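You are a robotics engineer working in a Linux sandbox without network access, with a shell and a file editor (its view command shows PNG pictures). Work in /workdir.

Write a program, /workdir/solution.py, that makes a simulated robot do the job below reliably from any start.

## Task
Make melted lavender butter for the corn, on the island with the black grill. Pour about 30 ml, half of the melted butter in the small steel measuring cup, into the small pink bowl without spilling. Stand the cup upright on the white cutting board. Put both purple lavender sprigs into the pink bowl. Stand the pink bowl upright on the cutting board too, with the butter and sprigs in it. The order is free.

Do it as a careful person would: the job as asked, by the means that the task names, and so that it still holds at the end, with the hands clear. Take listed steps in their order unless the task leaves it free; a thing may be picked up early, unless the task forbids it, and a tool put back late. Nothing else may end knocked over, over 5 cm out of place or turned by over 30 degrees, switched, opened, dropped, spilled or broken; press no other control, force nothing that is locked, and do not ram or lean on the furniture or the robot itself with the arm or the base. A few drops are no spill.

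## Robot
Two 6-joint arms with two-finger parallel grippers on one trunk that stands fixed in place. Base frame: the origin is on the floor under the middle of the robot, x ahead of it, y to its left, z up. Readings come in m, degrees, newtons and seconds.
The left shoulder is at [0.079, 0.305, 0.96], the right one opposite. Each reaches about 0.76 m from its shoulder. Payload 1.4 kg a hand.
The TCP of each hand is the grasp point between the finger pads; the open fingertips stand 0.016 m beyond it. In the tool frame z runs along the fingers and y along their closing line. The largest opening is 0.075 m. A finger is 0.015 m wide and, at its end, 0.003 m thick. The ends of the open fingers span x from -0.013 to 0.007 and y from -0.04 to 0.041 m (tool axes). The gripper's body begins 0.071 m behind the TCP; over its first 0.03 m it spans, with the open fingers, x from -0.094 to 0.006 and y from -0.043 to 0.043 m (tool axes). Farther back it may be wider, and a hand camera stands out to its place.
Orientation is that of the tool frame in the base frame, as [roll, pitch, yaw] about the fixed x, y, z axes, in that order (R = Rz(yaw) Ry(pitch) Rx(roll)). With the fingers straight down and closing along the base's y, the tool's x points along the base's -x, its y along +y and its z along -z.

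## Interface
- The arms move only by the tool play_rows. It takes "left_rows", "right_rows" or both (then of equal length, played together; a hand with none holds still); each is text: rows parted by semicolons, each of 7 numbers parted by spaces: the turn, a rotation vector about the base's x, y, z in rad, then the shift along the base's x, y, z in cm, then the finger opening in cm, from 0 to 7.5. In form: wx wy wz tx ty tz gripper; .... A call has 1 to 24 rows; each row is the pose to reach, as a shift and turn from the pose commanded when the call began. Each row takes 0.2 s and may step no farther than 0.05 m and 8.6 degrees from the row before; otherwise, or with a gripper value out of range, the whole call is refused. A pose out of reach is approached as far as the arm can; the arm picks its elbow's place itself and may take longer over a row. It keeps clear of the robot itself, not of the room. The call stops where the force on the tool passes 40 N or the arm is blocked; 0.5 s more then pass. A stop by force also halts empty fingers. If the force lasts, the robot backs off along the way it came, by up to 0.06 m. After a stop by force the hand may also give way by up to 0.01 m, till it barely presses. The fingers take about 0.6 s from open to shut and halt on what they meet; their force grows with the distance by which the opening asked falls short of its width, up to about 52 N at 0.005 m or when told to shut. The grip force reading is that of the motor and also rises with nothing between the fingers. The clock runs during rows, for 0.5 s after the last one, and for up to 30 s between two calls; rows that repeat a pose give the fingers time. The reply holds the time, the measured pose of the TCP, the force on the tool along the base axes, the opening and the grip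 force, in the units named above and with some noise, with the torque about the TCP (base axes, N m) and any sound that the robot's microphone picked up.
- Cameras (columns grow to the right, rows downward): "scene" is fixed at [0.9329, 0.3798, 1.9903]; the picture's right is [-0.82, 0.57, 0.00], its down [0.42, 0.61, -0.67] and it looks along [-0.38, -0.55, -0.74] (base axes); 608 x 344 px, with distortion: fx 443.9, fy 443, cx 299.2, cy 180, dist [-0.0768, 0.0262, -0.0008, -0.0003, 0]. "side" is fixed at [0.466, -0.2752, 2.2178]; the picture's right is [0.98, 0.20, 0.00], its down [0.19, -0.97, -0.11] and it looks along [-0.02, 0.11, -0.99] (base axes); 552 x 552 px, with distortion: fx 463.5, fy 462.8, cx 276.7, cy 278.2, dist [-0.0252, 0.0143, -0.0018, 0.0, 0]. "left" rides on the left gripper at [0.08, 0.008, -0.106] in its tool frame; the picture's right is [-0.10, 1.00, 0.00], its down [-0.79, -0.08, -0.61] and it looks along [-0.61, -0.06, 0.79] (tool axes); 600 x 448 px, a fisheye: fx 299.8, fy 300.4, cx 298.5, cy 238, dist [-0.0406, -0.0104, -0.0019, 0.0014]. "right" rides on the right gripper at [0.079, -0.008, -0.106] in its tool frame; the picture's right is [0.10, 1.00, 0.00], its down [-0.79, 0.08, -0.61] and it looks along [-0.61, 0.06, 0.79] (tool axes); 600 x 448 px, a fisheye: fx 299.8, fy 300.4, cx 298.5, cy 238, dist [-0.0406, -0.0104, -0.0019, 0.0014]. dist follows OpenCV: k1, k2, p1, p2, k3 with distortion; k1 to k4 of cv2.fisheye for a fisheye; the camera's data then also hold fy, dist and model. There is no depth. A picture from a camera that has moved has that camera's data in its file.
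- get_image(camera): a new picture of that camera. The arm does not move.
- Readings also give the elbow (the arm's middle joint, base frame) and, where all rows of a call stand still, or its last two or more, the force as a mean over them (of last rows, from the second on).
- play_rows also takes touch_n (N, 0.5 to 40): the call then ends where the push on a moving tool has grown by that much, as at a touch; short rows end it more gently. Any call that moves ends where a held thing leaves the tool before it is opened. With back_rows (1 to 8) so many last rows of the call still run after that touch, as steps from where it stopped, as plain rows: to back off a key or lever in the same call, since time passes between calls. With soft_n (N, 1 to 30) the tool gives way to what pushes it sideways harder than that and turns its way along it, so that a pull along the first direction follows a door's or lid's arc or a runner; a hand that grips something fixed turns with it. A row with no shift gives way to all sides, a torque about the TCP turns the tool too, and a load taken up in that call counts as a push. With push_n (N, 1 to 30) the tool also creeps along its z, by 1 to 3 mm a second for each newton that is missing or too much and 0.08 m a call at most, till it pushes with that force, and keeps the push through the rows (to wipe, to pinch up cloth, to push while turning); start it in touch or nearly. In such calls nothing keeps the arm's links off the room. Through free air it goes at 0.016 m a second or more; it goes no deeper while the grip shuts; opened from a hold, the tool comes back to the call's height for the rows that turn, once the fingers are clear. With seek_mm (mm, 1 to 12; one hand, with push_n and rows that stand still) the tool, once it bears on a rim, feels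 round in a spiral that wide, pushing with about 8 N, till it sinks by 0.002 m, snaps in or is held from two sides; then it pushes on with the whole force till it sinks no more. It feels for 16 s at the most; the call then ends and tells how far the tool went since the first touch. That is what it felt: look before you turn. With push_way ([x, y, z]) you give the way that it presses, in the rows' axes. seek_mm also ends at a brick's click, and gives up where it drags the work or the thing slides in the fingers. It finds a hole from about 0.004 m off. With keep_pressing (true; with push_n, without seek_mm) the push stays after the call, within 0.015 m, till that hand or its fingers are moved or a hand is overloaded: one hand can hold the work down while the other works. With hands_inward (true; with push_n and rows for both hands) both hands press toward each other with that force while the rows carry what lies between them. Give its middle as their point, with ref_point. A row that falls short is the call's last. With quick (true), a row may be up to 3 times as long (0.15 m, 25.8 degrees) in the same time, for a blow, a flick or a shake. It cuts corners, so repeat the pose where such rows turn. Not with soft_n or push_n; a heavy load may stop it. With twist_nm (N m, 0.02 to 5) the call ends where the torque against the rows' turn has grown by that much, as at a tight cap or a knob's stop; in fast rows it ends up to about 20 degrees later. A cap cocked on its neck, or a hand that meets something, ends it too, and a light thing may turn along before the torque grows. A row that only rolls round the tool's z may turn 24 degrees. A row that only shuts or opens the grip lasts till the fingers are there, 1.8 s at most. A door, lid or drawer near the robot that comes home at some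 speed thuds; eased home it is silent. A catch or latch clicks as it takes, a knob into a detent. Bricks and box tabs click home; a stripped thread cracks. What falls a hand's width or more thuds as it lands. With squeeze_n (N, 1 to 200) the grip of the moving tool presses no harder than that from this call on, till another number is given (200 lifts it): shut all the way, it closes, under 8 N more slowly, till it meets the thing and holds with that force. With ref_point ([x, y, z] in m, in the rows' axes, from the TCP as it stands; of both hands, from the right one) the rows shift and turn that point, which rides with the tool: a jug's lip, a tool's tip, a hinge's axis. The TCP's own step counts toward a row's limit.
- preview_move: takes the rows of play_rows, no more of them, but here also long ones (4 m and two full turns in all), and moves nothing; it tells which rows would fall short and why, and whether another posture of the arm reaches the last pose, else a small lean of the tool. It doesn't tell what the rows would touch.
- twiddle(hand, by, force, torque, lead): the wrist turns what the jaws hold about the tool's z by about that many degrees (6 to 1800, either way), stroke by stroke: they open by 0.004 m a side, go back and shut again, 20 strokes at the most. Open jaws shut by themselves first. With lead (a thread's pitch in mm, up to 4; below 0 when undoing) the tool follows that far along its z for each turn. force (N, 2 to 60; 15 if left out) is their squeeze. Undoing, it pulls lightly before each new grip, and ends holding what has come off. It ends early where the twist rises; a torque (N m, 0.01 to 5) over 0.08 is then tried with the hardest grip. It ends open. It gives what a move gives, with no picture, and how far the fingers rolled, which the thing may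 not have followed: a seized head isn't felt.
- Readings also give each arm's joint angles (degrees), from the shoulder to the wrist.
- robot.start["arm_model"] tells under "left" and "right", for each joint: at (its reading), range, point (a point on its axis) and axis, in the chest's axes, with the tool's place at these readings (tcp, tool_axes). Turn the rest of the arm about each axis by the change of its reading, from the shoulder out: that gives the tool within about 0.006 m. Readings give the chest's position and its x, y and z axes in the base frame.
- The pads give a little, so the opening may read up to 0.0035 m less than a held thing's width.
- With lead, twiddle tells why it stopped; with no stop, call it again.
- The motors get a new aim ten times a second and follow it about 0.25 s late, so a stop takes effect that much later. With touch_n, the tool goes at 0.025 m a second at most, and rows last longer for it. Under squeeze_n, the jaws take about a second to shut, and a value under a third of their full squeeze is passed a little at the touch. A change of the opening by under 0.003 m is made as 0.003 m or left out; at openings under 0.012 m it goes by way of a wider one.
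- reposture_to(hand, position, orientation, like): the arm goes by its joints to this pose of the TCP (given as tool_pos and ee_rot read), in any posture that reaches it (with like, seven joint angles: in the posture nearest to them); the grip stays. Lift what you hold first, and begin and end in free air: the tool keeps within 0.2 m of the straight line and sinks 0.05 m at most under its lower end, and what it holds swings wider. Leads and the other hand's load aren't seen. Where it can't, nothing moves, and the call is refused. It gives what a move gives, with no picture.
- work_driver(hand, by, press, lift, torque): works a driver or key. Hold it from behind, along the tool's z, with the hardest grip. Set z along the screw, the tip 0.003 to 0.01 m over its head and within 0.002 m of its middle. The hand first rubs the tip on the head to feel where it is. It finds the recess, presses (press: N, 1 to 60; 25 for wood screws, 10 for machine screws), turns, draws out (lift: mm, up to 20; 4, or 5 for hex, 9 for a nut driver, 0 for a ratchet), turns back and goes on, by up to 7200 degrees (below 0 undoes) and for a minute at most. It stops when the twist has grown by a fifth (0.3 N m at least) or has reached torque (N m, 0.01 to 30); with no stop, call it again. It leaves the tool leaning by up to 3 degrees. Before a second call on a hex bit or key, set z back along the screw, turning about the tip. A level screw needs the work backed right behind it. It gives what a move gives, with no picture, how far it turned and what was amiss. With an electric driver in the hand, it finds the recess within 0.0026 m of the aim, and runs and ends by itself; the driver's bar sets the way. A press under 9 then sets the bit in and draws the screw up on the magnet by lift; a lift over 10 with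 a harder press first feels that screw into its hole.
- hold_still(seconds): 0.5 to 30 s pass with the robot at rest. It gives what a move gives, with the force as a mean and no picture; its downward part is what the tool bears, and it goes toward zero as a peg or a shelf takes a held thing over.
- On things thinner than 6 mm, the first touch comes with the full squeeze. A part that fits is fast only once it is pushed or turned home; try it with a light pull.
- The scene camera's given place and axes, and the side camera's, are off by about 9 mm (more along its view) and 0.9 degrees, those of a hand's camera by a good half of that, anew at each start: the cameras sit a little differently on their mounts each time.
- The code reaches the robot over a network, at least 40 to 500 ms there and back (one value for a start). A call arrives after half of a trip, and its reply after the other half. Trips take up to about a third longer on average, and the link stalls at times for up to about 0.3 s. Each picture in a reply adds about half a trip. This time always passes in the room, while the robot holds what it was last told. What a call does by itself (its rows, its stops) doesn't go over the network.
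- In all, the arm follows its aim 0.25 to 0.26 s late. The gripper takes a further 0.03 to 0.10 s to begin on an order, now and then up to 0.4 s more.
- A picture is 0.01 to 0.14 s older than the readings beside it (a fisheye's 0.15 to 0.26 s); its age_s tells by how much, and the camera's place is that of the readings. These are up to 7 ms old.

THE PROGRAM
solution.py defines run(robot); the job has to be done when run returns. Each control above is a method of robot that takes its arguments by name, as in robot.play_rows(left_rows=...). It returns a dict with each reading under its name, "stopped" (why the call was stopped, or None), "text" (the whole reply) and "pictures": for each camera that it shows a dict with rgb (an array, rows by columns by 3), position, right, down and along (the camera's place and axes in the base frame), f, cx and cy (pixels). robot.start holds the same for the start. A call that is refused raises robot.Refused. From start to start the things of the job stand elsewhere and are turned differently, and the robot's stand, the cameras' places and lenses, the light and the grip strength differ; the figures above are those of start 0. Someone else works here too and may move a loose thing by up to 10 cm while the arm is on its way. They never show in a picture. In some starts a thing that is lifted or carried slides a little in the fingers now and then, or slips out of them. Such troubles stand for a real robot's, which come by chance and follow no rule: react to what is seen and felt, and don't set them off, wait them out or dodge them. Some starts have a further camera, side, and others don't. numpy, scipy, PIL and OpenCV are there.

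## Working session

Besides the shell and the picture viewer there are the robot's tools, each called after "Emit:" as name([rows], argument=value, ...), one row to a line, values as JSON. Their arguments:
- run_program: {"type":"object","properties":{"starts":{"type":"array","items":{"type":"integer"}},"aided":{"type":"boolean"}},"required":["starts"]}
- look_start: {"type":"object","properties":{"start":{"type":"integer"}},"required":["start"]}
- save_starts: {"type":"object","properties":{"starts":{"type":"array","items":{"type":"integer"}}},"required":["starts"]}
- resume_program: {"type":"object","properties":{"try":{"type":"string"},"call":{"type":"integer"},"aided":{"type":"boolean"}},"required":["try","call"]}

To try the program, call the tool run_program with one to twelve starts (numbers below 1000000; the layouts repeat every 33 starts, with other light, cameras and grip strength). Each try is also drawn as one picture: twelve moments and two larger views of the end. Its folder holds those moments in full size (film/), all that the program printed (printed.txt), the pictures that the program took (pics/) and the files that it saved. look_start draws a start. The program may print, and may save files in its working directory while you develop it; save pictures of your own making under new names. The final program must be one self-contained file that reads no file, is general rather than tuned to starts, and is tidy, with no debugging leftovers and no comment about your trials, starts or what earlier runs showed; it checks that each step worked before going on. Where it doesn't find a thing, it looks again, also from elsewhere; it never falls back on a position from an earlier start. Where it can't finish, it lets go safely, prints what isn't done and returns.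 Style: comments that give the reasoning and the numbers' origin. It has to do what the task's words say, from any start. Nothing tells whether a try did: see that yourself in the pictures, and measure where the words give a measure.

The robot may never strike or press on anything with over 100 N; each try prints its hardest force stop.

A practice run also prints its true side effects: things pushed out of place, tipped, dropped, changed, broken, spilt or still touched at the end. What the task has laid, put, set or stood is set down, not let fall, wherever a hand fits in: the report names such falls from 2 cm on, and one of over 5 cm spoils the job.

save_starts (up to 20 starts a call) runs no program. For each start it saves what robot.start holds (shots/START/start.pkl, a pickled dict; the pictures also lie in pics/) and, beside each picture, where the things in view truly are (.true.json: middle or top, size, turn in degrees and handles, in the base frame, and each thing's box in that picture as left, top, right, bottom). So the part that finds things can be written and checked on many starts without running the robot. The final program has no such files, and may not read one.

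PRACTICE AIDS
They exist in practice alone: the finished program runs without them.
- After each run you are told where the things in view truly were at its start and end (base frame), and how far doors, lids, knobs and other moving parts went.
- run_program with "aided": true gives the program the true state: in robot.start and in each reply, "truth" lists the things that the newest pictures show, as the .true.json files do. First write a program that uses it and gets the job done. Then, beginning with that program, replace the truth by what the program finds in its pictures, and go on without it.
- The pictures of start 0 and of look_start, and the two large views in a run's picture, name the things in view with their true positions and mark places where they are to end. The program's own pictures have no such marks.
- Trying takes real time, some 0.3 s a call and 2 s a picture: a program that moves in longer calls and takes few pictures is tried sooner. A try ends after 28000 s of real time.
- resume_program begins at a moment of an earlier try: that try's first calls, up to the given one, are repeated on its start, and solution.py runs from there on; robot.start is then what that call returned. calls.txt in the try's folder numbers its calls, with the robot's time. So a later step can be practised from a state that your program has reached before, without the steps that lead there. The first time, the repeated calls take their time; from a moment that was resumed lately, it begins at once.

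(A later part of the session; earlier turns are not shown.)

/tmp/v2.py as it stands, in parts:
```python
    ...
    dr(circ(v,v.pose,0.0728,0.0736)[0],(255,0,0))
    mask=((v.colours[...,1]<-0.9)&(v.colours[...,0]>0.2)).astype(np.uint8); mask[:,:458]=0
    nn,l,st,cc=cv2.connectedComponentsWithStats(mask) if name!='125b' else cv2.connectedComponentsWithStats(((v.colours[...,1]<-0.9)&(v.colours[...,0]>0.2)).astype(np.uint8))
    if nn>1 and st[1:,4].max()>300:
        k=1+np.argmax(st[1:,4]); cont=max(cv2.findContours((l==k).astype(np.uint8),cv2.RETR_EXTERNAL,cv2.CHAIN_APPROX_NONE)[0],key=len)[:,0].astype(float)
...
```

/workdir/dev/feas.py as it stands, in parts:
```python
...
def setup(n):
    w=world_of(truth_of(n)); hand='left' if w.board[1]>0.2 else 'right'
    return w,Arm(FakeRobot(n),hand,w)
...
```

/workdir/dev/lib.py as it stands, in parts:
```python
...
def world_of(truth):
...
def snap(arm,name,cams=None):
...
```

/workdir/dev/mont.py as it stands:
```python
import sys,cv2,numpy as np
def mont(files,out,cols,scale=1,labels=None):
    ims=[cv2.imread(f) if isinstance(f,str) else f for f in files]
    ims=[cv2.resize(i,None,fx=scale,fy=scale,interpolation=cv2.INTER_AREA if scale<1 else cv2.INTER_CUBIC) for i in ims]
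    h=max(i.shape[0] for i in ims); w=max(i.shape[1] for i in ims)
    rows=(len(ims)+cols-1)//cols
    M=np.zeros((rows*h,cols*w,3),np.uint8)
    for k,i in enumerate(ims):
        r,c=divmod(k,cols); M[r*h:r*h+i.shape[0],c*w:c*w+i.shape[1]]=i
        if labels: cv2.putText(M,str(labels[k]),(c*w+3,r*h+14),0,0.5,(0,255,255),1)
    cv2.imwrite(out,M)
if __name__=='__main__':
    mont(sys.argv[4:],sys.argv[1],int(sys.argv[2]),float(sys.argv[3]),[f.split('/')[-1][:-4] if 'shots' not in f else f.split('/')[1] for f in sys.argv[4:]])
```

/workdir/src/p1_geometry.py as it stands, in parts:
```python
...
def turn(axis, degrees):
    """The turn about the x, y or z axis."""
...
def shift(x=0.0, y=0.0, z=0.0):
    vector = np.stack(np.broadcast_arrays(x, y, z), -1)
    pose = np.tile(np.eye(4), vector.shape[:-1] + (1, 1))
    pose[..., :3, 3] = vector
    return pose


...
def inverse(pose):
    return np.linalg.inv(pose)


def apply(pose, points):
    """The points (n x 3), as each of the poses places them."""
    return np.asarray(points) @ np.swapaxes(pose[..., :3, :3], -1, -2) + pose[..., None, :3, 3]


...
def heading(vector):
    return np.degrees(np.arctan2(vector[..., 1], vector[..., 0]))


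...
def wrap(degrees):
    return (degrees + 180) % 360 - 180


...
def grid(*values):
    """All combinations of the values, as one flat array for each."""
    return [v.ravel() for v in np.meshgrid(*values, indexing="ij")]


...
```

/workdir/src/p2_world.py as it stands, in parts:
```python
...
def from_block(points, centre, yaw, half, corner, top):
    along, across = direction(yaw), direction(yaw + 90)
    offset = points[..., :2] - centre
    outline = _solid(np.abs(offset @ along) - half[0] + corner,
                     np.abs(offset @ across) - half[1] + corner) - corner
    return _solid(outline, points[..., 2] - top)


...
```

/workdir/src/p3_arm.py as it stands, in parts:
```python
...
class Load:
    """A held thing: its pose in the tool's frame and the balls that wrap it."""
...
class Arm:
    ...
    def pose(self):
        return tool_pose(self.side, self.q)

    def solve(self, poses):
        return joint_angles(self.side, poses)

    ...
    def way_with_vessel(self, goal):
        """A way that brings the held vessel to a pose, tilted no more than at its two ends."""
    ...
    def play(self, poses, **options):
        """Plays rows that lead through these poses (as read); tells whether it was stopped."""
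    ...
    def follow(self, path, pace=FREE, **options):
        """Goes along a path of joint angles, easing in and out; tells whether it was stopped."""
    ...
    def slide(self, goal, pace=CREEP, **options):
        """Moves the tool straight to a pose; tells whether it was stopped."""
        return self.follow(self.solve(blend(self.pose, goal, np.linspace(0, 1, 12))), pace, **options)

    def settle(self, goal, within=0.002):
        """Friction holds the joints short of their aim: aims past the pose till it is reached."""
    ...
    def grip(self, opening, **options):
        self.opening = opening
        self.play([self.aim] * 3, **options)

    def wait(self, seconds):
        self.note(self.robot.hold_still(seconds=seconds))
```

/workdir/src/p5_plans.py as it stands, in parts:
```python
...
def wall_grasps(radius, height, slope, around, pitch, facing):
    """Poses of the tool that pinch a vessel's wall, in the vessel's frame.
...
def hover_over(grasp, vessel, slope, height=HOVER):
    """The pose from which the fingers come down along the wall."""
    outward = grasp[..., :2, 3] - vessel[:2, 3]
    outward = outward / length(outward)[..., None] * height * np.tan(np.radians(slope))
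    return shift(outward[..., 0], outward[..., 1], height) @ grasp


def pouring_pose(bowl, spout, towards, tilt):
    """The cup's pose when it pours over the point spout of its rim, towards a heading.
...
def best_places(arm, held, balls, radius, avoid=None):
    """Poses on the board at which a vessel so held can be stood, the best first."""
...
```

View /tmp/a.png

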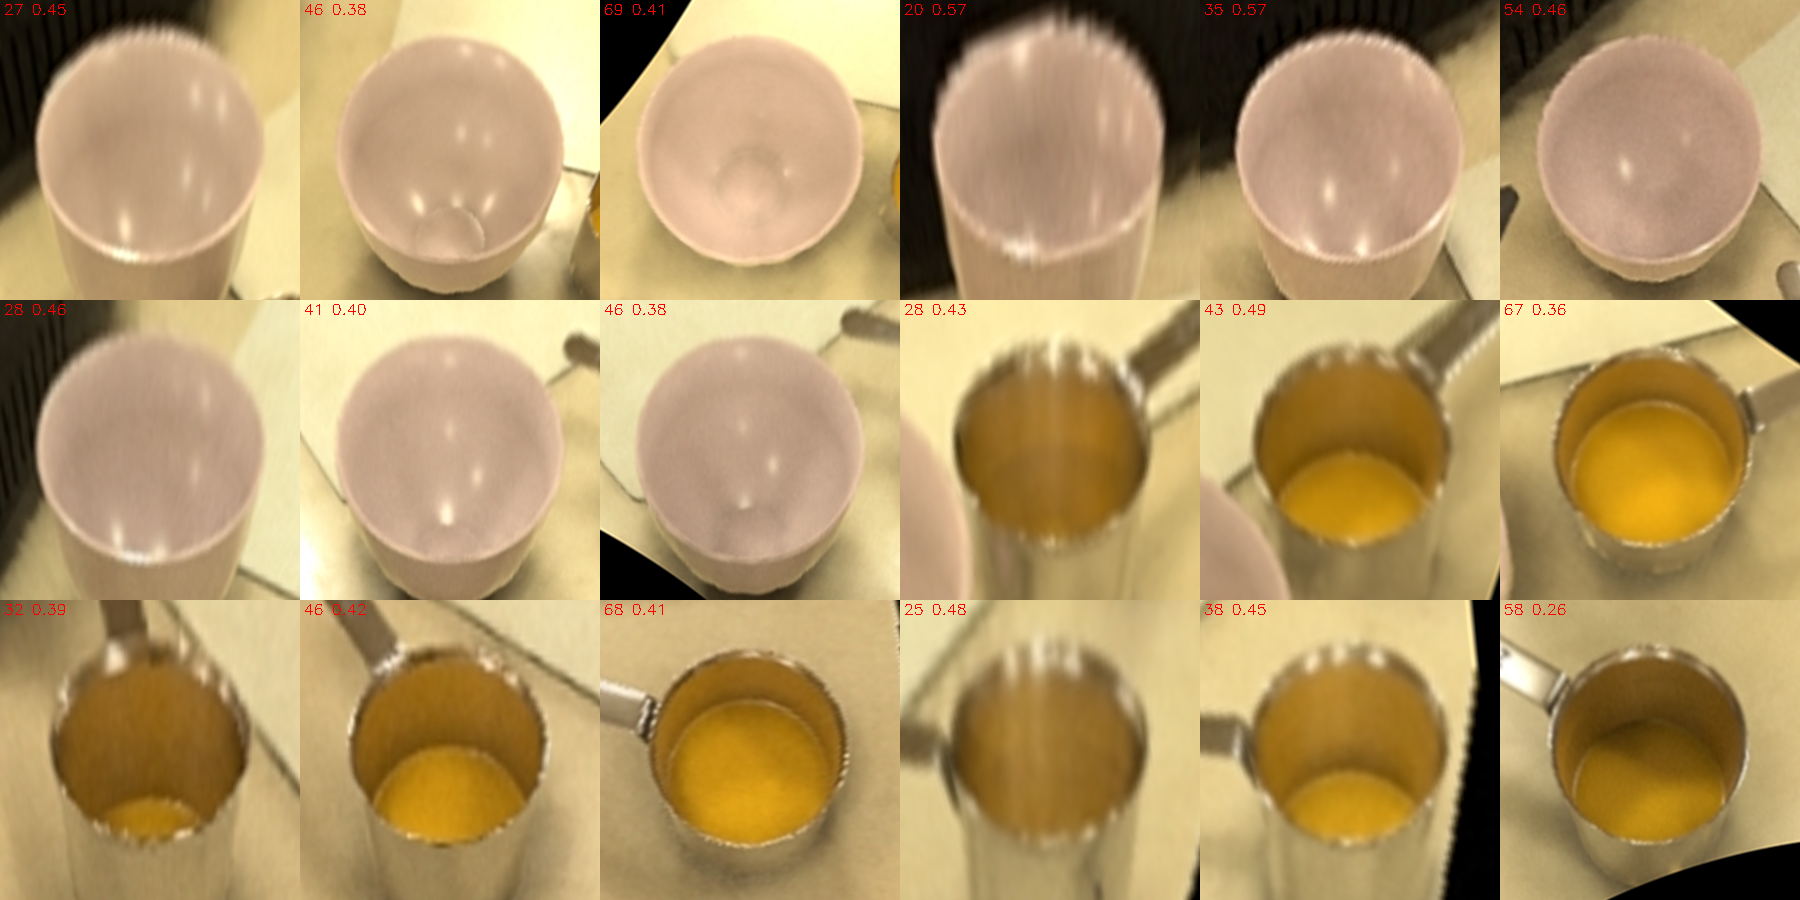

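```bash
cd /workdir; sed -i 's/mask\[:,:458\]=0/mask[:,:458]=0; mask[350:]=0/; s/st\[1:,4\].max()>300:/st[1:,4].max()>300 and name!="140b":/' /tmp/v2.py; python3 /tmp/v2.py
```

```text
145b 46 r,z [18.7 10.5 -0.  -7.6] rms 0.33 88 x [ 5.7  1.4 -2.6  0.   1.4 -0. ]
150a 51 r,z [29.9  6.4 -0.1  0. ] rms 0.16 124 x [ 5.1  1.4 -2.4  0.   1.1 -0.1]
150b 51 r,z [31.4  6.6 -0.6  0. ] rms 0.21 146 x [ 6.1  1.  -1.8  0.   1.4 -0.1]
155a 57 r,z [33.5  8.7  0.  -0.5] rms 3.11 235 x [ 7.1 -0.2 -0.4  0.   1.7 -0.4]
155b 57 r,z [34.9  7.3 -0.   0.9] rms 0.17 114 x [ 7.   0.4 -0.7  0.   1.5 -0.2]
160a 62 r,z [37.3  9.8  0.  -0.9] rms 0.22 158 x [ 6.8 -0.6  1.6  0.   1.9 -0.8]
160b 62 r,z [37.3 10.7  0.  -0.9] rms 0.2 161 x [ 7.  -0.5  2.5  0.   1.9 -0.9]
165a 67 r,z [39.4 10.6  0.  -0.2] rms 0.27 169 x [ 6.9  0.   1.9  0.   1.8 -0.6]
165b 67 r,z [39.1 12.3  0.  -1.2] rms 0.24 172 x [ 6.6  0.3  3.2  0.   1.8 -1. ]
170a 72 r,z [40.8 13.5  0.  -0.5] rms 0.22 185 x [ 6.6  0.6  2.2  0.   1.5 -0.9]
170b 72 r,z [  0.1 171.  -81.3 -93.6] rms 0.0 194 x [ 7.1 -0.1  1.7  0.   1.6 -0.4]
180a 83 r,z [42.9 14.1 -0.3  0. ] rms 0.28 195 x [ 6.9  0.5  3.   0.   1.5 -0.5]
180b 83 r,z [43.4 13.9  0.  -0.3] rms 0.27 193 x [ 6.9  0.3  3.5  0.   1.6 -0.7]
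190a 93 r,z [43.7 14.7 -0.9  0. ] rms 0.2 191 x [ 7.5  0.5  2.7  0.   1.3 -0.1]
190b 93 r,z [44.4 13.3 -0.   0. ] rms 0.21 192 x [ 6.8  1.4  3.7  0.   1.6 -0.6]
125b 30 r,z [43.5 14.1 -0.   0. ] rms 0.18 95 x [1.9 3.6 1.5 1.8 0.  0. ]
```

View /tmp/a.png

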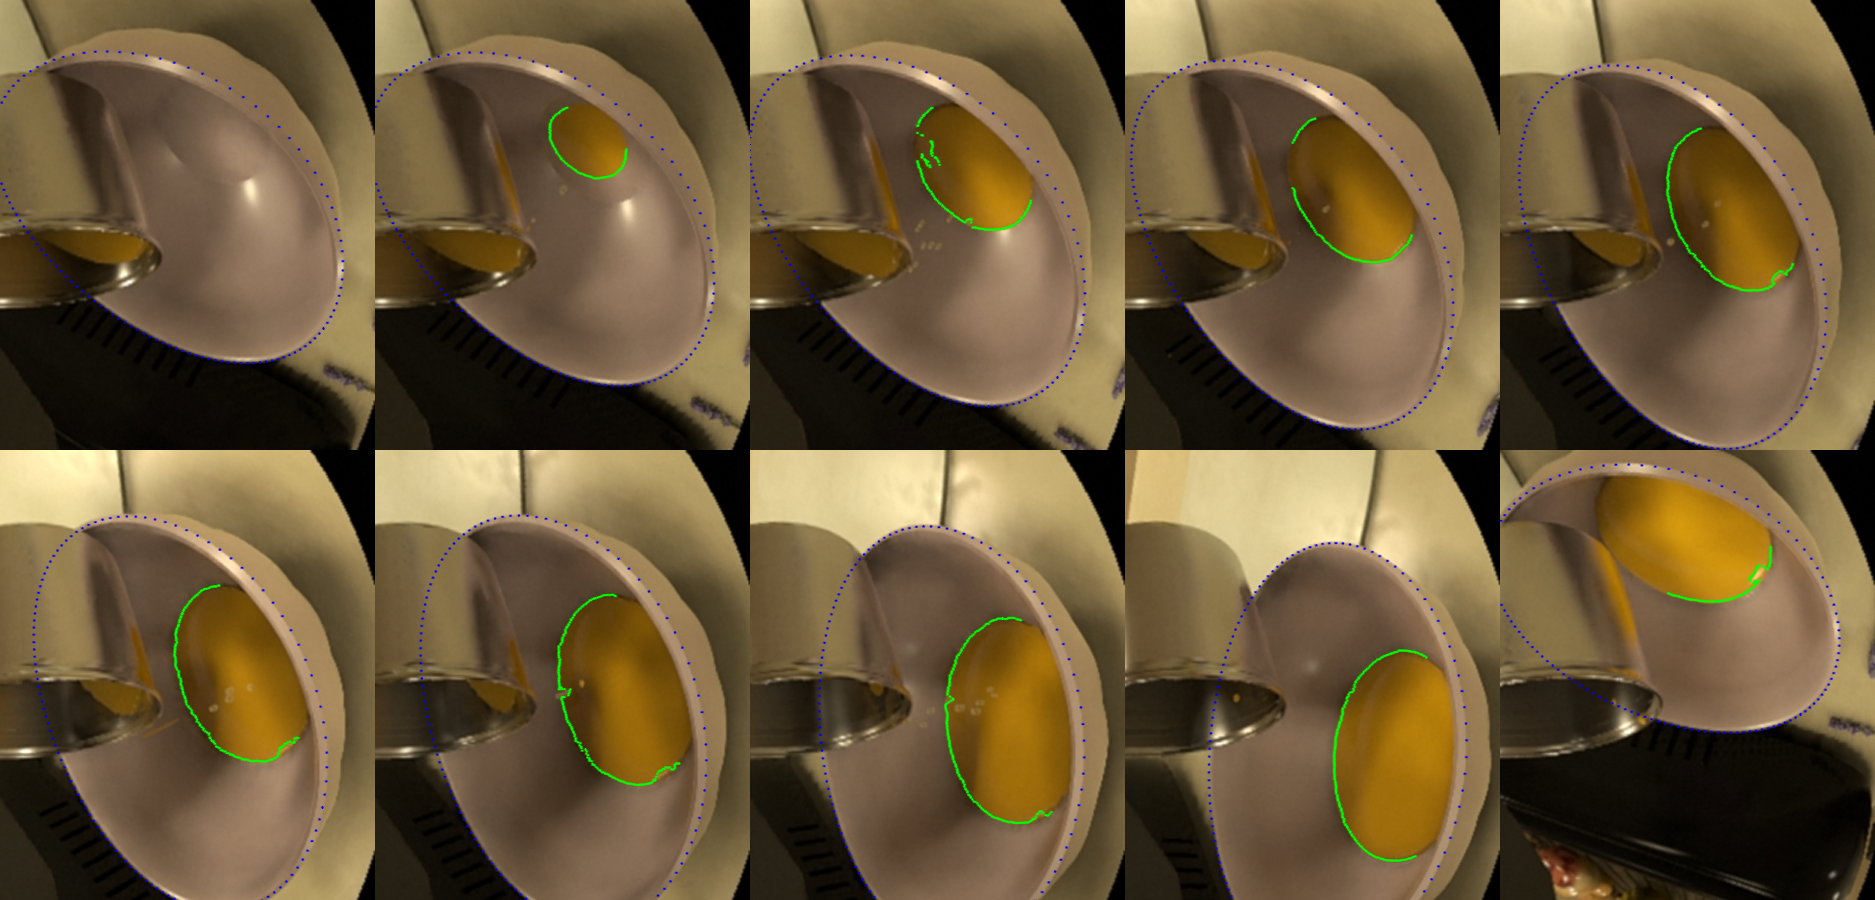

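```bash
cd /workdir; cat >> src/p5_plans.py <<'E'


def sprig_grasps(along, pitch, lean, facing):
    """Poses of the tool, in a sprig's frame, whose lowest corner is level with its underside."""
    poses = turn("x", lean) @ turn("z", facing) @ turn("y", -pitch) @ FINGERS_DOWN
    corners = apply(poses, [(-0.008, 0, FINGERTIP), (0.007, 0, FINGERTIP)])
    lowest = np.take_along_axis(corners, corners[..., 2].argmin(-1)[..., None, None], -2)[..., 0, :]
    tip = np.where(np.abs(pitch)[..., None] < 8, corners.mean(-2), lowest)
    return shift(along - tip[..., 0], -tip[..., 1], -0.004 - lowest[..., 2]) @ poses
E
cat > /tmp/f2.py <<'E'
import sys; sys.path.insert(0,'/workdir/dev')
from feas import *
for n in range(33):
    w,arm=setup(n); w.cup=None; line=f'{n} '
    for sp in w.sprigs:
        along,pitch,lean,facing=grid([-0.04,-0.02,0,0.02,0.04],np.arange(-40,41,10),np.arange(-30,31,10),[0,180])
        T=sp@sprig_grasps(along,pitch,lean,facing)
        q=arm.solve(np.stack([T,shift(z=0.03)@T],1)); room=arm.room(q,0.024,tips_touch=('top',))
        room=room.min(1); best=[room[np.abs(lean)<=l].max() for l in (0,10,20,30)]
        d=from_block(apply(sp,SPRIG_BALLS[:,:3]),w.grill[:2],0,GRILL_HALF,0.07,GRILL_TOP)
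        line+=f' | {np.round(sp[:2,3]-w.board[:2],3)} yaw {heading(sp[:2,0]):4.0f} grill {d.min():.3f} {d.max():.3f} '+str(np.round(best,3))
    print(line)
E
python3 /tmp/f2.py
```

```text
0  | [-0.396  0.208] yaw   44 grill 0.100 0.189 [0.027 0.027 0.027 0.027] | [-0.336  0.163] yaw  -85 grill 0.128 0.234 [0.027 0.027 0.027 0.027]
1  | [-0.392  0.183] yaw  -18 grill 0.165 0.177 [0.027 0.027 0.027 0.027] | [-0.332  0.214] yaw  -80 grill 0.078 0.182 [0.005 0.014 0.018 0.018]
2  | [-0.388  0.313] yaw   -7 grill 0.036 0.065 [-0.36  -0.007  0.018  0.018] | [-0.369  0.222] yaw   54 grill 0.079 0.171 [0.026 0.026 0.026 0.026]
3  | [-0.388  0.28 ] yaw   12 grill 0.053 0.104 [0.026 0.026 0.026 0.026] | [-0.336  0.187] yaw   81 grill 0.105 0.209 [0.026 0.026 0.026 0.026]
4  | [-0.39   0.321] yaw   -7 grill 0.028 0.061 [0.01  0.018 0.018 0.018] | [-0.376  0.271] yaw   -2 grill 0.074 0.095 [0.027 0.027 0.027 0.027]
5  | [-0.382  0.325] yaw    2 grill 0.017 0.059 [0.007 0.018 0.018 0.018] | [-0.343  0.212] yaw   97 grill 0.079 0.185 [0.021 0.023 0.023 0.023]
6  | [-0.371  0.312] yaw  176 grill 0.034 0.057 [-0.36   0.005  0.018  0.018] | [-0.378  0.237] yaw  -40 grill 0.091 0.141 [-0.36   0.013  0.018  0.018]
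7  | [-0.389  0.297] yaw -180 grill 0.047 0.083 [-0.002  0.021  0.021  0.021] | [-0.4    0.217] yaw   84 grill 0.083 0.187 [0.026 0.026 0.026 0.026]
8  | [-0.37   0.308] yaw   -1 grill 0.037 0.061 [0.011 0.021 0.021 0.021] | [-0.369  0.238] yaw -135 grill 0.069 0.152 [0.026 0.026 0.026 0.026]
9  | [-0.389  0.297] yaw -180 grill 0.047 0.083 [0.022 0.023 0.023 0.023] | [-0.396  0.218] yaw   73 grill 0.080 0.186 [0.027 0.027 0.027 0.027]
10  | [-0.389  0.297] yaw -180 grill 0.047 0.083 [-0.002  0.021  0.021  0.021] | [-0.375  0.216] yaw  115 grill 0.089 0.176 [0.025 0.025 0.025 0.025]
11  | [-0.388  0.25 ] yaw   55 grill 0.051 0.150 [0.027 0.027 0.027 0.027] | [-0.323  0.14 ] yaw  -91 grill 0.151 0.257 [0.027 0.027 0.027 0.027]
12  | [-0.39   0.279] yaw  158 grill 0.073 0.085 [0.027 0.027 0.027 0.027] | [-0.372  0.222] yaw  -21 grill 0.119 0.141 [0.026 0.026 0.026 0.026]
13  | [-0.355  0.314] yaw  171 grill 0.031 0.041 [0.008 0.012 0.018 0.018] | [-0.334  0.199] yaw   84 grill 0.092 0.198 [0.013 0.015 0.018 0.018]
14  | [-0.389  0.174] yaw   14 grill 0.157 0.201 [0.027 0.027 0.027 0.027] | [-0.385  0.218] yaw    1 grill 0.125 0.148 [0.027 0.027 0.027 0.027]
15  | [-0.392  0.293] yaw   17 grill 0.036 0.098 [0.017 0.023 0.023 0.023] | [-0.353  0.242] yaw -180 grill 0.102 0.113 [0.026 0.026 0.026 0.026]
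16  | [-0.389  0.297] yaw -180 grill 0.047 0.083 [0.007 0.023 0.023 0.023] | [-0.281  0.319] yaw  179 grill 0.024 0.026 [-0.017 -0.002  0.007  0.008]
17  | [-0.397  0.269] yaw   43 grill 0.040 0.133 [0.027 0.027 0.027 0.027] | [-0.376  0.198] yaw  180 grill 0.146 0.162 [0.027 0.027 0.027 0.027]
18  | [-0.375  0.185] yaw  161 grill 0.157 0.176 [0.022 0.023 0.023 0.023] | [-0.369  0.275] yaw  130 grill 0.045 0.110 [-0.36  -0.005  0.018  0.018]
19  | [-0.379  0.307] yaw   -8 grill 0.041 0.063 [0.013 0.021 0.021 0.021] | [-0.367  0.213] yaw  -41 grill 0.108 0.166 [0.027 0.027 0.027 0.027]
20  | [-0.36   0.319] yaw -171 grill 0.017 0.054 [0.001 0.018 0.018 0.018] | [-0.374  0.233] yaw  -20 grill 0.110 0.129 [-0.004  0.023  0.023  0.023]
21  | [-0.385  0.266] yaw  -20 grill 0.083 0.096 [0.026 0.026 0.026 0.026] | [-0.322  0.196] yaw   94 grill 0.095 0.201 [0.027 0.027 0.027 0.027]
22  | [-0.371  0.281] yaw -163 grill 0.048 0.098 [0.025 0.025 0.025 0.025] | [-0.372  0.195] yaw -153 grill 0.125 0.184 [0.026 0.026 0.026 0.026]
23  | [-0.329  0.306] yaw -178 grill 0.036 0.046 [0.001 0.018 0.018 0.018] | [-0.382  0.225] yaw -170 grill 0.110 0.148 [0.027 0.027 0.027 0.027]
24  | [-0.377  0.289] yaw    4 grill 0.051 0.085 [0.024 0.024 0.024 0.024] | [-0.38   0.245] yaw    3 grill 0.096 0.123 [0.027 0.027 0.027 0.027]
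25  | [-0.387  0.3  ] yaw   11 grill 0.034 0.086 [0.022 0.023 0.023 0.023] | [-0.382  0.207] yaw    9 grill 0.129 0.163 [0.027 0.027 0.027 0.027]
26  | [-0.313  0.317] yaw  179 grill 0.026 0.029 [-0.004  0.003  0.014  0.014] | [-0.376  0.228] yaw   -7 grill 0.119 0.128 [0.025 0.025 0.025 0.025]
27  | [-0.323  0.323] yaw    0 grill 0.021 0.026 [-0.003 -0.001  0.013  0.013] | [-0.369  0.24 ] yaw   40 grill 0.070 0.148 [0.026 0.026 0.026 0.026]
28  | [-0.39  0.27] yaw -172 grill 0.067 0.111 [0.027 0.027 0.027 0.027] | [-0.353  0.242] yaw -180 grill 0.102 0.113 [0.026 0.026 0.026 0.026]
29  | [-0.371  0.28 ] yaw   14 grill 0.051 0.096 [0.024 0.024 0.024 0.024] | [-0.353  0.242] yaw -180 grill 0.102 0.113 [0.026 0.026 0.026 0.026]
30  | [-0.389  0.297] yaw -180 grill 0.047 0.083 [0.022 0.023 0.023 0.023] | [-0.384  0.224] yaw  138 grill 0.104 0.155 [0.027 0.027 0.027 0.027]
31  | [-0.406  0.26 ] yaw  -62 grill 0.068 0.134 [0.027 0.027 0.027 0.027] | [-0.343  0.123] yaw   89 grill 0.168 0.274 [0.027 0.027 0.027 0.027]
32  | [-0.389  0.3  ] yaw -169 grill 0.034 0.088 [0.022 0.023 0.023 0.023] | [-0.376  0.219] yaw  -44 grill 0.103 0.162 [0.021 0.023 0.023 0.023]
```

```bash
cd /workdir; cat > solution.py <<'E'
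import sys; sys.path.insert(0,'/workdir/dev')
from lib import *
def show(arm,tag):
    print('   ',tag,'t',arm.reply['t'],'z',arm.pose[:3,3],'aim',arm.aim[:3,3],'read',arm.read_pose[:3,3],'F',arm.reply['right_ft_force'],'w',arm.width,arm.reply['stopped'])
def tr(o,name): return [{k:v for k,v in c.items() if k not in('name','size','handles')} for c in o['truth'] if c['name']==name]
def press(arm,n=3,rows=4):
    arm.play([arm.aim]*rows,push_n=n,push_way=[0,0,-1]); print(arm.reply['text'][:400]); arm.aim=arm.read_pose
def run(robot):
    w=world_of(robot.start['truth']); arm=Arm(robot,'right',w); arm.offsets=np.array([0.5,-0.3,0.7,-0.4,0.9,-0.4])
    cup=w.cup
    G=wall_grasps(0.037,CUP_HEIGHT-0.006,0,np.array([-45]),np.array([40]),np.array([0]))[0]; T=cup@G
    sp,tw=135,135; held=inverse(G); w.cup=None; place=best_places(arm,held,CUP_BALLS,0.039)[0][0]; w.cup=cup
    arm.opening=STRADDLE; arm.go(arm.solve(hover_over(T,cup,0))); arm.settle(hover_over(T,cup,0))
    arm.slide(T); arm.settle(T); arm.grip(0)
    held=inverse(arm.pose)@cup; arm.load=Load(held,CUP_BALLS); w.cup=None
    arm.slide(shift(z=0.03)@arm.pose); arm.wait(0.5); snap(arm,'03lift')
    arm.follow(arm.way_with_vessel(pouring_pose(w.bowl,sp,tw,25)),STEADY)
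    last=25
    for tilt in (45,57,25):
        P=pouring_pose(w.bowl,sp,tw,np.linspace(last,tilt,12))@inverse(held); last=tilt
        arm.follow(arm.solve(P),(0.005,1.5))
        for k in range(6 if tilt==57 else 1): arm.wait(2); snap(arm,f'1{tilt}{k}')
    arm.follow(arm.way_with_vessel(shift(z=0.02)@place),STEADY); snap(arm,'20above'); show(arm,'above')
    for k in range(2): press(arm); show(arm,'press'); snap(arm,f'21set{k}')
    arm.grip(STRADDLE); arm.load=None; snap(arm,'22open'); show(arm,'open')
    w.cup=place
    arm.slide(shift(z=0.02)@arm.pose@shift(z=-0.03)); snap(arm,'23up')
    for i,s in enumerate(w.sprigs[::-1]):
        along,pitch,lean,facing=grid([[0.0],[-0.02]][i],np.arange(-40,41,10),np.arange(-30,31,10),[0,180])
        G=sprig_grasps(along,pitch,lean,facing); T=s@G
        room=arm.room(arm.solve(np.stack([T,shift(z=0.03)@T],1)),0.024,tips_touch=('top',)).min(1)
        k=np.argmax(np.minimum(room,0.015)-0.0002*np.abs(lean)-0.00005*np.abs(pitch-10)); print(along[k],pitch[k],lean[k],facing[k],room[k])
        arm.opening=0.024; arm.go(arm.solve(shift(z=0.035)@T[k])); arm.settle(shift(z=0.035)@T[k]); snap(arm,f'3{i}0hover')
        arm.slide(shift(z=0.008)@T[k]); arm.settle(shift(z=0.008)@T[k]); show(arm,'low'); snap(arm,f'3{i}1low')
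        press(arm); show(arm,'press'); print(T[k][:3,3]); o=snap(arm,f'3{i}2touch'); print(tr(o,'lavender sprig'))
        arm.grip(0,squeeze_n=15); show(arm,'shut'); o=snap(arm,f'3{i}3shut'); print(tr(o,'lavender sprig'))
        held=inverse(arm.pose)@s; arm.load=Load(held,SPRIG_BALLS)
        arm.slide(shift(z=0.04)@arm.pose); show(arm,'lift'); o=snap(arm,f'3{i}4lift'); print(tr(o,'lavender sprig'))
        yaw,tilt,roll=grid(np.arange(-180,180,15),[-10,0,10],np.arange(-40,41,10))
        D=shift(*w.bowl[:2,3],TOP+0.046)@turn('z',yaw)@turn('y',tilt)@turn('x',roll)@inverse(held)
        room=arm.room(arm.solve(np.stack([D,shift(z=0.05)@D],1)),0.02).min(1); k=np.argmax(room); print(yaw[k],tilt[k],roll[k],room[k])
        arm.go(arm.solve(shift(z=0.05)@D[k])); arm.settle(shift(z=0.05)@D[k]); snap(arm,f'3{i}5over')
        arm.slide(D[k]); arm.settle(D[k]); o=snap(arm,f'3{i}6in'); print(tr(o,'lavender sprig'))
        arm.grip(0.02); arm.load=None; o=snap(arm,f'3{i}7open'); print(tr(o,'lavender sprig'))
        arm.slide(shift(z=0.05)@arm.pose); o=snap(arm,f'3{i}8up'); print(tr(o,'lavender sprig'),tr(o,'small bowl'))
    ends=[t['yaw'] for t in o['truth'] if t['name']=='lavender sprig']
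    bowl=w.bowl
    around,pitch,facing=grid(np.arange(-180,180,15),[0,10,20,30,40,50],[0,180])
    G=wall_grasps(0.0675,BOWL_HEIGHT-0.014,BOWL_SLOPE,around,pitch,facing); T=bowl@G
    q=arm.solve(np.stack([T,hover_over(T,bowl,BOWL_SLOPE)],1))
    room=arm.room(q,STRADDLE,tips_touch=('bowl',)).min(1); w.bowl=None; res=[]
    for k in np.where(room>0.006)[0]:
        if any(abs(wrap(2*(around[k]-e)))<50 for e in ends): continue
        pl,r2,ins=best_places(arm,inverse(G[k]),BOWL_BALLS,0.05)
        if len(r2): res.append((min(room[k],r2[0])+0.2*min(ins[0],0.04),k,pl[0],r2[0],ins[0]))
    res.sort(key=lambda r:-r[0]); _,k,place,r2,ins=res[0]; w.bowl=bowl; print(len(res),around[k],pitch[k],facing[k],room[k],r2,ins)
    arm.opening=STRADDLE; arm.go(q[k,1]); arm.settle(hover_over(T[k],bowl,BOWL_SLOPE)); snap(arm,'40hover')
    arm.slide(T[k]); arm.settle(T[k]); snap(arm,'41down')
    arm.grip(0,squeeze_n=200); o=snap(arm,'42shut'); print(tr(o,'small bowl'))
    held=inverse(arm.pose)@bowl; arm.load=Load(held,BOWL_BALLS); w.bowl=None
    arm.slide(shift(z=0.035)@arm.pose); arm.wait(0.5); o=snap(arm,'43lift'); print(tr(o,'small bowl'),(arm.pose@held)[:3,2:].T)
    arm.follow(arm.way_with_vessel(shift(z=0.03)@place),STEADY); o=snap(arm,'44above'); print(tr(o,'small bowl'),(arm.pose@held)[:3,2:].T)
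    for k in range(2): press(arm); show(arm,'press'); o=snap(arm,f'45set{k}'); print(tr(o,'small bowl'),(arm.pose@held)[:3,2:].T)
    arm.grip(STRADDLE); arm.load=None; o=snap(arm,'46open'); print(tr(o,'small bowl'))
    arm.slide(shift(z=0.02)@arm.pose@shift(z=-0.03)); snap(arm,'47up')
E
```

```text
(no output)
```

Emit:
run_program(starts=[5], aided=true)

```text
start 5: the program ran to its end; ended at 211 s after 122 calls; force stops 0; side effects: none; picture: runs/009_start5/film.png
truly, at the start (base frame, m): measuring cup middle [0.505, -0.408, 0.946], turned -83.0 degrees; small bowl middle [0.483, -0.231, 0.957], turned -94.0 degrees; cutting board top [0.716, -0.402, 0.924], turned 90.0 degrees; lavender sprig middle [0.334, -0.077, 0.924], turned 2.0 degrees; pink bowl top [0.483, -0.231, 0.927], turned -94.0 degrees; lavender sprig middle [0.373, -0.19, 0.924], turned 97.0 degrees; teaspoon middle [0.325, -0.333, 0.928], turned -83.0 degrees; electric grill cord middle [0.449, 0.534, 0.93]; corn cob middle [0.428, 0.098, 1.077], turned -90.0 degrees; jar cap middle [0.525, -0.609, 1.032], turned 117.0 degrees; lavender jar middle [0.525, -0.609, 0.976], turned 117.0 degrees; dish towel middle [0.449, -0.704, 0.938], its own corners [[0.524, -0.667, 0.934], [0.523, -0.738, 0.927], [0.542, -0.737, 0.939], [0.554, -0.69, 0.926]], 20% lying open; corn cob middle [0.504, 0.126, 1.076], turned 90.0 degrees; chicken thigh middle [0.603, 0.218, 1.066]; grill plate middle [0.542, 0.128, 1.048], turned 90.0 degrees; electric grill plug middle [0.4, 0.733, 1.015], turned 0.0 degrees
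truly, at the end (base frame, m): measuring cup middle [0.506, -0.429, 0.946], turned -65.0 degrees; small bowl middle [0.664, -0.224, 0.961], turned -93.0 degrees; cutting board top [0.716, -0.402, 0.924], turned 90.0 degrees; lavender sprig middle [0.334, -0.074, 0.924], turned 0.0 degrees; pink bowl top [0.664, -0.224, 0.931], turned -93.0 degrees; lavender sprig middle [0.668, -0.228, 0.964], turned -40.0 degrees; cutting board middle [0.716, -0.402, 0.922], turned 89.0 degrees; electric grill cord middle [0.449, 0.534, 0.93]; corn cob middle [0.428, 0.098, 1.077], turned -90.0 degrees; teaspoon middle [0.325, -0.333, 0.928], turned -83.0 degrees; chicken drumstick middle [0.579, 0.046, 1.066]; chicken thigh middle [0.652, 0.041, 1.065]; corn cob middle [0.504, 0.126, 1.076], turned 90.0 degrees; jar cap middle [0.525, -0.609, 1.032], turned 117.0 degrees; chicken thigh middle [0.603, 0.218, 1.066]; grill plate middle [0.542, 0.128, 1.048], turned 90.0 degrees
 0, 'foot_top_z': [0.92, 0.972]}] []
[{'centre': [0.464, -0.236, 0.964], 'yaw': -94.0, 'tilt': 3, 'foot_top_z': [0.921, 1.006]}] [[ 0.0813  0.0174  0.9965]
 [ 0.4641 -0.2344  0.9252]]
44above t 201.6 w 0.0055 F [-8.1, 0.2, -4.7] cup [{'centre': [0.506, -0.429, 0.946], 'yaw': -65.0, 'tilt': 0, 'foot_top_z': [0.92, 0.972]}] []
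[{'centre': [0.655, -0.226, 0.963], 'yaw': -93.0, 'tilt': 3, 'foot_top_z': [0.921, 1.004]}] [[ 0.0727  0.0201  0.9972]
 [ 0.6558 -0.2263  0.9264]]
t: 203.4
left_tool_pos: [0.2922, 0.378, 1.0337]
left_ee_rot: [179.6, 0.1, 179.5]
left_ft_force: [0.6, -0.4, 0.3]
left_mean force: [-0.07, -0.11, 0.0]
left_torque: [0.02, 0.05, -0.02]
left_width: 0.0749
left_gripper_force: 0.1
left_joint angles: [-15.5, 4.1, 0.0, 88.1, 87.6, 90.4, -16.0]
left_elbow: [0.0979, 0.3101, 1.2231]
right_tool_pos: [0.6182, -0.2761, 0.9864]
right_ee_rot: [165.1, 36.8, 125.5
    press t 203.4 z [ 0.6171 -0.2742  0.9857] aim [ 0.6182 -0.2761  0.9864] read [ 0.6182 -0.2761  0.9864] F [6.6, 0.9, 3.3] w 0.0055 None
45set0 t 203.4 w 0.0055 F [6.6, 0.9, 3.3] cup [{'centre': [0.506, -0.429, 0.946], 'yaw': -65.0, 'tilt': 0, 'foot_top_z': [0.92, 0.972]}] []
[{'centre': [0.664, -0.225, 0.962], 'yaw': -93.0, 'tilt': 2, 'foot_top_z': [0.922, 1.002]}] [[ 0.0406  0.0185  0.999 ]
 [ 0.6658 -0.226   0.9257]]
t: 205.1
left_tool_pos: [0.2922, 0.378, 1.0337]
left_ee_rot: [179.6, 0.1, 179.5]
left_ft_force: [0.1, -0.5, 0.0]
left_mean force: [0.01, -0.03, 0.01]
left_torque: [0.01, -0.01, -0.02]
left_width: 0.0749
left_gripper_force: 0.1
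left_joint angles: [-15.5, 4.1, 0.0, 88.1, 87.6, 90.4, -16.0]
left_elbow: [0.0979, 0.3101, 1.2231]
right_tool_pos: [0.6182, -0.276, 0.986]
right_ee_rot: [164.8, 36.9, 125.3]
    press t 205.1 z [ 0.617  -0.2742  0.9852] aim [ 0.6182 -0.276   0.986 ] read [ 0.6182 -0.276   0.986 ] F [7.8, 1.2, 3.0] w 0.0055 None
45set1 t 205.1 w 0.0055 F [7.8, 1.2, 3.0] cup [{'centre': [0.506, -0.429, 0.946], 'yaw': -65.0, 'tilt': 0, 'foot_top_z': [0.92, 0.972]}] []
[{'centre': [0.664, -0.226, 0.962], 'yaw': -93.0, 'tilt': 2, 'foot_top_z': [0.922, 1.002]}] [[ 0.0366  0.0171  0.9992]
 [ 0.666  -0.226   0.9254]]
46open t 206.8 w 0.0343 F [5.0, 1.5, 1.6] cup [{'centre': [0.506, -0.429, 0.946], 'yaw': -65.0, 'tilt': 0, 'foot_top_z': [0.92, 0.972]}] []
[{'centre': [0.664, -0.224, 0.961], 'yaw': -93.0, 'tilt': 0, 'foot_top_z': [0.924, 0.998]}]
47up t 210.6 w 0.0343 F [4.0, -0.5, -1.3] cup [{'centre': [0.506, -0.429, 0.946], 'yaw': -65.0, 'tilt': 0, 'foot_top_z': [0.92, 0.972]}] []
```

```bash
cd /workdir/runs/009_start5; grep -v -E "^(left_|right_|t: )" printed.txt | sed -E "s/cup \[\{'centre': \[0.506, -0.429, 0.946\].*//; s/'centre'://g; s/'foot_top_z'://g; s/ F \[[^]]*\] cup/ cup/" | cut -c1-230 | head -95
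```

```text
03lift t 15.3 w 0.0043 cup [{ [0.5, -0.41, 0.964], 'yaw': -88.0, 'tilt': 3,  [0.934, 0.994]}] []
1450 t 39.7 w 0.0 F [2.1, 0.3, 0.6] 
1570 t 45.7 w 0.0 F [3.8, 0.2, 1.0] 
1571 t 48.7 w 0.0 F [3.5, 1.1, 1.4] 
1572 t 51.7 w 0.0 F [2.5, 0.1, 0.9] 
1573 t 54.7 w 0.0 F [2.2, -0.3, 1.2] 
1574 t 57.7 w 0.0 F [2.5, 0.6, 1.5] 
1575 t 60.6 w 0.0 F [2.3, -0.1, 0.7] 
1250 t 71.3 w 0.0 F [-4.5, 0.7, -3.3] 
20above t 82.3 w 0.0 F [3.4, -0.2, 3.0] 
    above t 82.3 z [ 0.6335 -0.4025  0.9973] aim [ 0.6346 -0.4025  0.9919] read [ 0.6335 -0.4047  0.9976] F [3.4, -0.2, 3.0] w 0.0 None
    press t 84.0 z [ 0.6336 -0.4022  0.9788] aim [ 0.6338 -0.4046  0.9789] read [ 0.6338 -0.4046  0.9789] F [5.0, -0.9, 2.3] w 0.0 None
21set0 t 84.0 w 0.0 F [5.0, -0.9, 2.3] 
r
    press t 85.8 z [ 0.633  -0.4021  0.9609] aim [ 0.6333 -0.4042  0.9617] read [ 0.6333 -0.4042  0.9617] F [7.4, -2.3, 1.3] w 0.0 None
21set1 t 85.8 w 0.0 F [7.4, -2.3, 1.3] 
22open t 88.1 w 0.0339 F [-1.5, 1.2, -0.9] 
    open t 88.1 z [ 0.6327 -0.402   0.9617] aim [ 0.6333 -0.4042  0.9617] read [ 0.633  -0.4045  0.9625] F [-1.5, 1.2, -0.9] w 0.0339 None
23up t 91.9 w 0.0339 F [1.5, -1.0, -1.5] 
0.0 0 0 0 0.01550718688562972
300hover t 100.5 w 0.0242 F [0.9, 0.3, 1.0] 
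    low t 104.8 z [ 0.3733 -0.1901  0.9445] aim [ 0.3728 -0.1913  0.9337] read [ 0.3742 -0.1896  0.9454] F [0.3, 0.6, 2.1] w 0.0242 None
301low t 104.8 w 0.0242 F [0.3, 0.6, 2.1] 
    press t 106.5 z [ 0.3734 -0.1901  0.9348] aim [ 0.374  -0.1898  0.9354] read [ 0.374  -0.1898  0.9354] F [0.4, -0.4, 1.6] w 0.0242 None
[ 0.3731 -0.1905  0.936 ]
302touch t 106.5 w 0.0242 F [0.4, -0.4, 1.6] 
[{ [0.334, -0.077, 0.924], 'yaw': 2.0, 'tilt': 0,  [0.92, 0.929]}, { [0.373, -0.19, 0.924], 'yaw': 97.0, 'tilt': 0,  [0.92, 0.929]}]
    shut t 109.6 z [ 0.3719 -0.1911  0.9343] aim [ 0.374  -0.1898  0.9354] read [ 0.3727 -0.1907  0.9349] F [0.7, -0.3, 3.3] w 0.0047 None
303shut t 109.6 w 0.0047 F [0.7, -0.3, 3.3] 
[{ [0.334, -0.077, 0.924], 'yaw': 2.0, 'tilt': 0,  [0.92, 0.929]}, { [0.373, -0.19, 0.925], 'yaw': 96.0, 'tilt': 0,  [0.92, 0.929]}]
    lift t 113.0 z [ 0.3714 -0.1913  0.9661] aim [ 0.3726 -0.1909  0.9752] read [ 0.3721 -0.1914  0.9674] F [-1.8, -0.1, -1.9] w 0.0047 None
304lift t 113.0 w 0.0047 F [-1.8, -0.1, -1.9] 
[{ [0.334, -0.077, 0.924], 'yaw': 2.0, 'tilt': 0,  [0.92, 0.929]}, { [0.373, -0.19, 0.956], 'yaw': 96.0, 'tilt': 0,  [0.951, 0.961]}]
-30 -10 10 0.023673342963930415
305over t 122.8 w 0.0047 F [-0.6, -0.3, 0.5] 
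306in t 129.9 w 0.0047 F [6.6, -0.3, 1.9] 
[{ [0.334, -0.077, 0.924], 'yaw': 2.0, 'tilt': 0,  [0.92, 0.929]}, { [0.486, -0.23, 0.963], 'yaw': -31.0, 'tilt': 15,  [0.948, 0.978]}]
307open t 131.9 w 0.0199 F [-0.6, -0.6, -0.6] 
[{ [0.334, -0.077, 0.924], 'yaw': 2.0, 'tilt': 0,  [0.92, 0.929]}, { [0.487, -0.23, 0.962], 'yaw': -31.0, 'tilt': 14,  [0.947, 0.977]}]
308up t 135.5 w 0.0199 F [-5.5, 0.0, -3.1] 
[{ [0.334, -0.077, 0.924], 'yaw': 2.0, 'tilt': 0,  [0.92, 0.929]}, { [0.487, -0.23, 0.962], 'yaw': -31.0, 'tilt': 14,  [0.947, 0.977]}] [{ [0.482, -0.23, 0.957], 'yaw': -91.0, 'tilt': 0,  [0.92, 0.994]}]
-0.02 30 20 0 0.016429278121466002
310hover t 143.6 w 0.0238 F [0.1, -0.3, -3.1] 
    low t 146.7 z [ 0.3127 -0.0834  0.9438] aim [ 0.3138 -0.0826  0.9466] read [ 0.3141 -0.0823  0.9459] F [0.9, 0.4, 1.9] w 0.0238 None
311low t 146.7 w 0.0238 F [0.9, 0.4, 1.9] 
    press t 148.4 z [ 0.3118 -0.0832  0.9395] aim [ 0.3136 -0.0825  0.9422] read [ 0.3136 -0.0825  0.9422] F [-0.4, -0.2, 7.4] w 0.0238 None
[ 0.3123 -0.0837  0.9363]
312touch t 148.4 w 0.0238 F [-0.4, -0.2, 7.4] 
[{ [0.334, -0.077, 0.924], 'yaw': 2.0, 'tilt': 0,  [0.92, 0.929]}, { [0.487, -0.23, 0.962], 'yaw': -31.0, 'tilt': 14,  [0.947, 0.977]}]
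    shut t 151.0 z [ 0.3149 -0.0825  0.938 ] aim [ 0.3136 -0.0825  0.9422] read [ 0.3165 -0.0815  0.9408] F [-0.3, 0.0, 3.5] w 0.0008 None
313shut t 151.0 w 0.0008 F [-0.3, 0.0, 3.5] 
[{ [0.335, -0.074, 0.924], 'yaw': 0.0, 'tilt': 0,  [0.92, 0.929]}, { [0.487, -0.23, 0.962], 'yaw': -31.0, 'tilt': 14,  [0.947, 0.977]}]
    lift t 154.4 z [ 0.3142 -0.0839  0.9638] aim [ 0.3163 -0.0816  0.9804] read [ 0.3157 -0.0827  0.9661] F [0.8, 0.1, -2.3] w 0.0008 None
314lift t 154.4 w 0.0008 F [0.8, 0.1, -2.3] 
[{ [0.334, -0.074, 0.924], 'yaw': 0.0, 'tilt': 0,  [0.92, 0.929]}, { [0.487, -0.23, 0.962], 'yaw': -31.0, 'tilt': 14,  [0.947, 0.977]}]
30 10 -20 0.03469330064874485
315over t 160.3 w 0.0008 F [-5.0, -0.3, -2.2] 
316in t 166.8 w 0.0008 F [-1.6, 0.7, -2.1] 
[{ [0.334, -0.074, 0.924], 'yaw': 0.0, 'tilt': 0,  [0.92, 0.929]}, { [0.487, -0.23, 0.962], 'yaw': -31.0, 'tilt': 14,  [0.947, 0.977]}]
317open t 168.7 w 0.0199 F [-2.5, 0.1, -2.2] 
[{ [0.334, -0.074, 0.924], 'yaw': 0.0, 'tilt': 0,  [0.92, 0.929]}, { [0.487, -0.23, 0.962], 'yaw': -31.0, 'tilt': 14,  [0.947, 0.977]}]
318up t 171.8 w 0.0199 F [-4.7, -0.4, -4.1] 
[{ [0.334, -0.074, 0.924], 'yaw': 0.0, 'tilt': 0,  [0.92, 0.929]}, { [0.487, -0.23, 0.962], 'yaw': -31.0, 'tilt': 14,  [0.947, 0.977]}] [{ [0.482, -0.23, 0.957], 'yaw': -91.0, 'tilt': 0,  [0.92, 0.994]}]
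40 -135 40 0 0.012965772072918954 0.03403260103001936 0.029999999999999985
40hover t 181.9 w 0.0339 F [0.1, 0.0, -2.3] 
41down t 190.7 w 0.0339 F [-3.1, -0.8, -2.0] 
42shut t 192.5 w 0.0055 F [-2.2, -1.8, -0.1] 
[{ [0.48, -0.233, 0.959], 'yaw': -94.0, 'tilt': 4,  [0.915, 1.003]}]
43lift t 196.0 w 0.0055 F [-3.0, -1.3, -4.0] 
[{ [0.464, -0.236, 0.964], 'yaw': -94.0, 'tilt': 3,  [0.921, 1.006]}] [[ 0.0813  0.0174  0.9965]
 [ 0.4641 -0.2344  0.9252]]
44above t 201.6 w 0.0055 F [-8.1, 0.2, -4.7] 
[{ [0.655, -0.226, 0.963], 'yaw': -93.0, 'tilt': 3,  [0.921, 1.004]}] [[ 0.0727  0.0201  0.9972]
 [ 0.6558 -0.2263  0.9264]]
    press t 203.4 z [ 0.6171 -0.2742  0.9857] aim [ 0.6182 -0.2761  0.9864] read [ 0.6182 -0.2761  0.9864] F [6.6, 0.9, 3.3] w 0.0055 None
45set0 t 203.4 w 0.0055 F [6.6, 0.9, 3.3] 
[{ [0.664, -0.225, 0.962], 'yaw': -93.0, 'tilt': 2,  [0.922, 1.002]}] [[ 0.0406  0.0185  0.999 ]
 [ 0.6658 -0.226   0.9257]]
    press t 205.1 z [ 0.617  -0.2742  0.9852] aim [ 0.6182 -0.276   0.986 ] read [ 0.6182 -0.276   0.986 ] F [7.8, 1.2, 3.0] w 0.0055 None
45set1 t 205.1 w 0.0055 F [7.8, 1.2, 3.0] 
[{ [0.664, -0.226, 0.962], 'yaw': -93.0, 'tilt': 2,  [0.922, 1.002]}] [[ 0.0366  0.0171  0.9992]
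 [ 0.666  -0.226   0.9254]]
46open t 206.8 w 0.0343 F [5.0, 1.5, 1.6] 
[{ [0.664, -0.224, 0.961], 'yaw': -93.0, 'tilt': 0,  [0.924, 0.998]}]
47up t 210.6 w 0.0343 F [4.0, -0.5, -1.3] 
```

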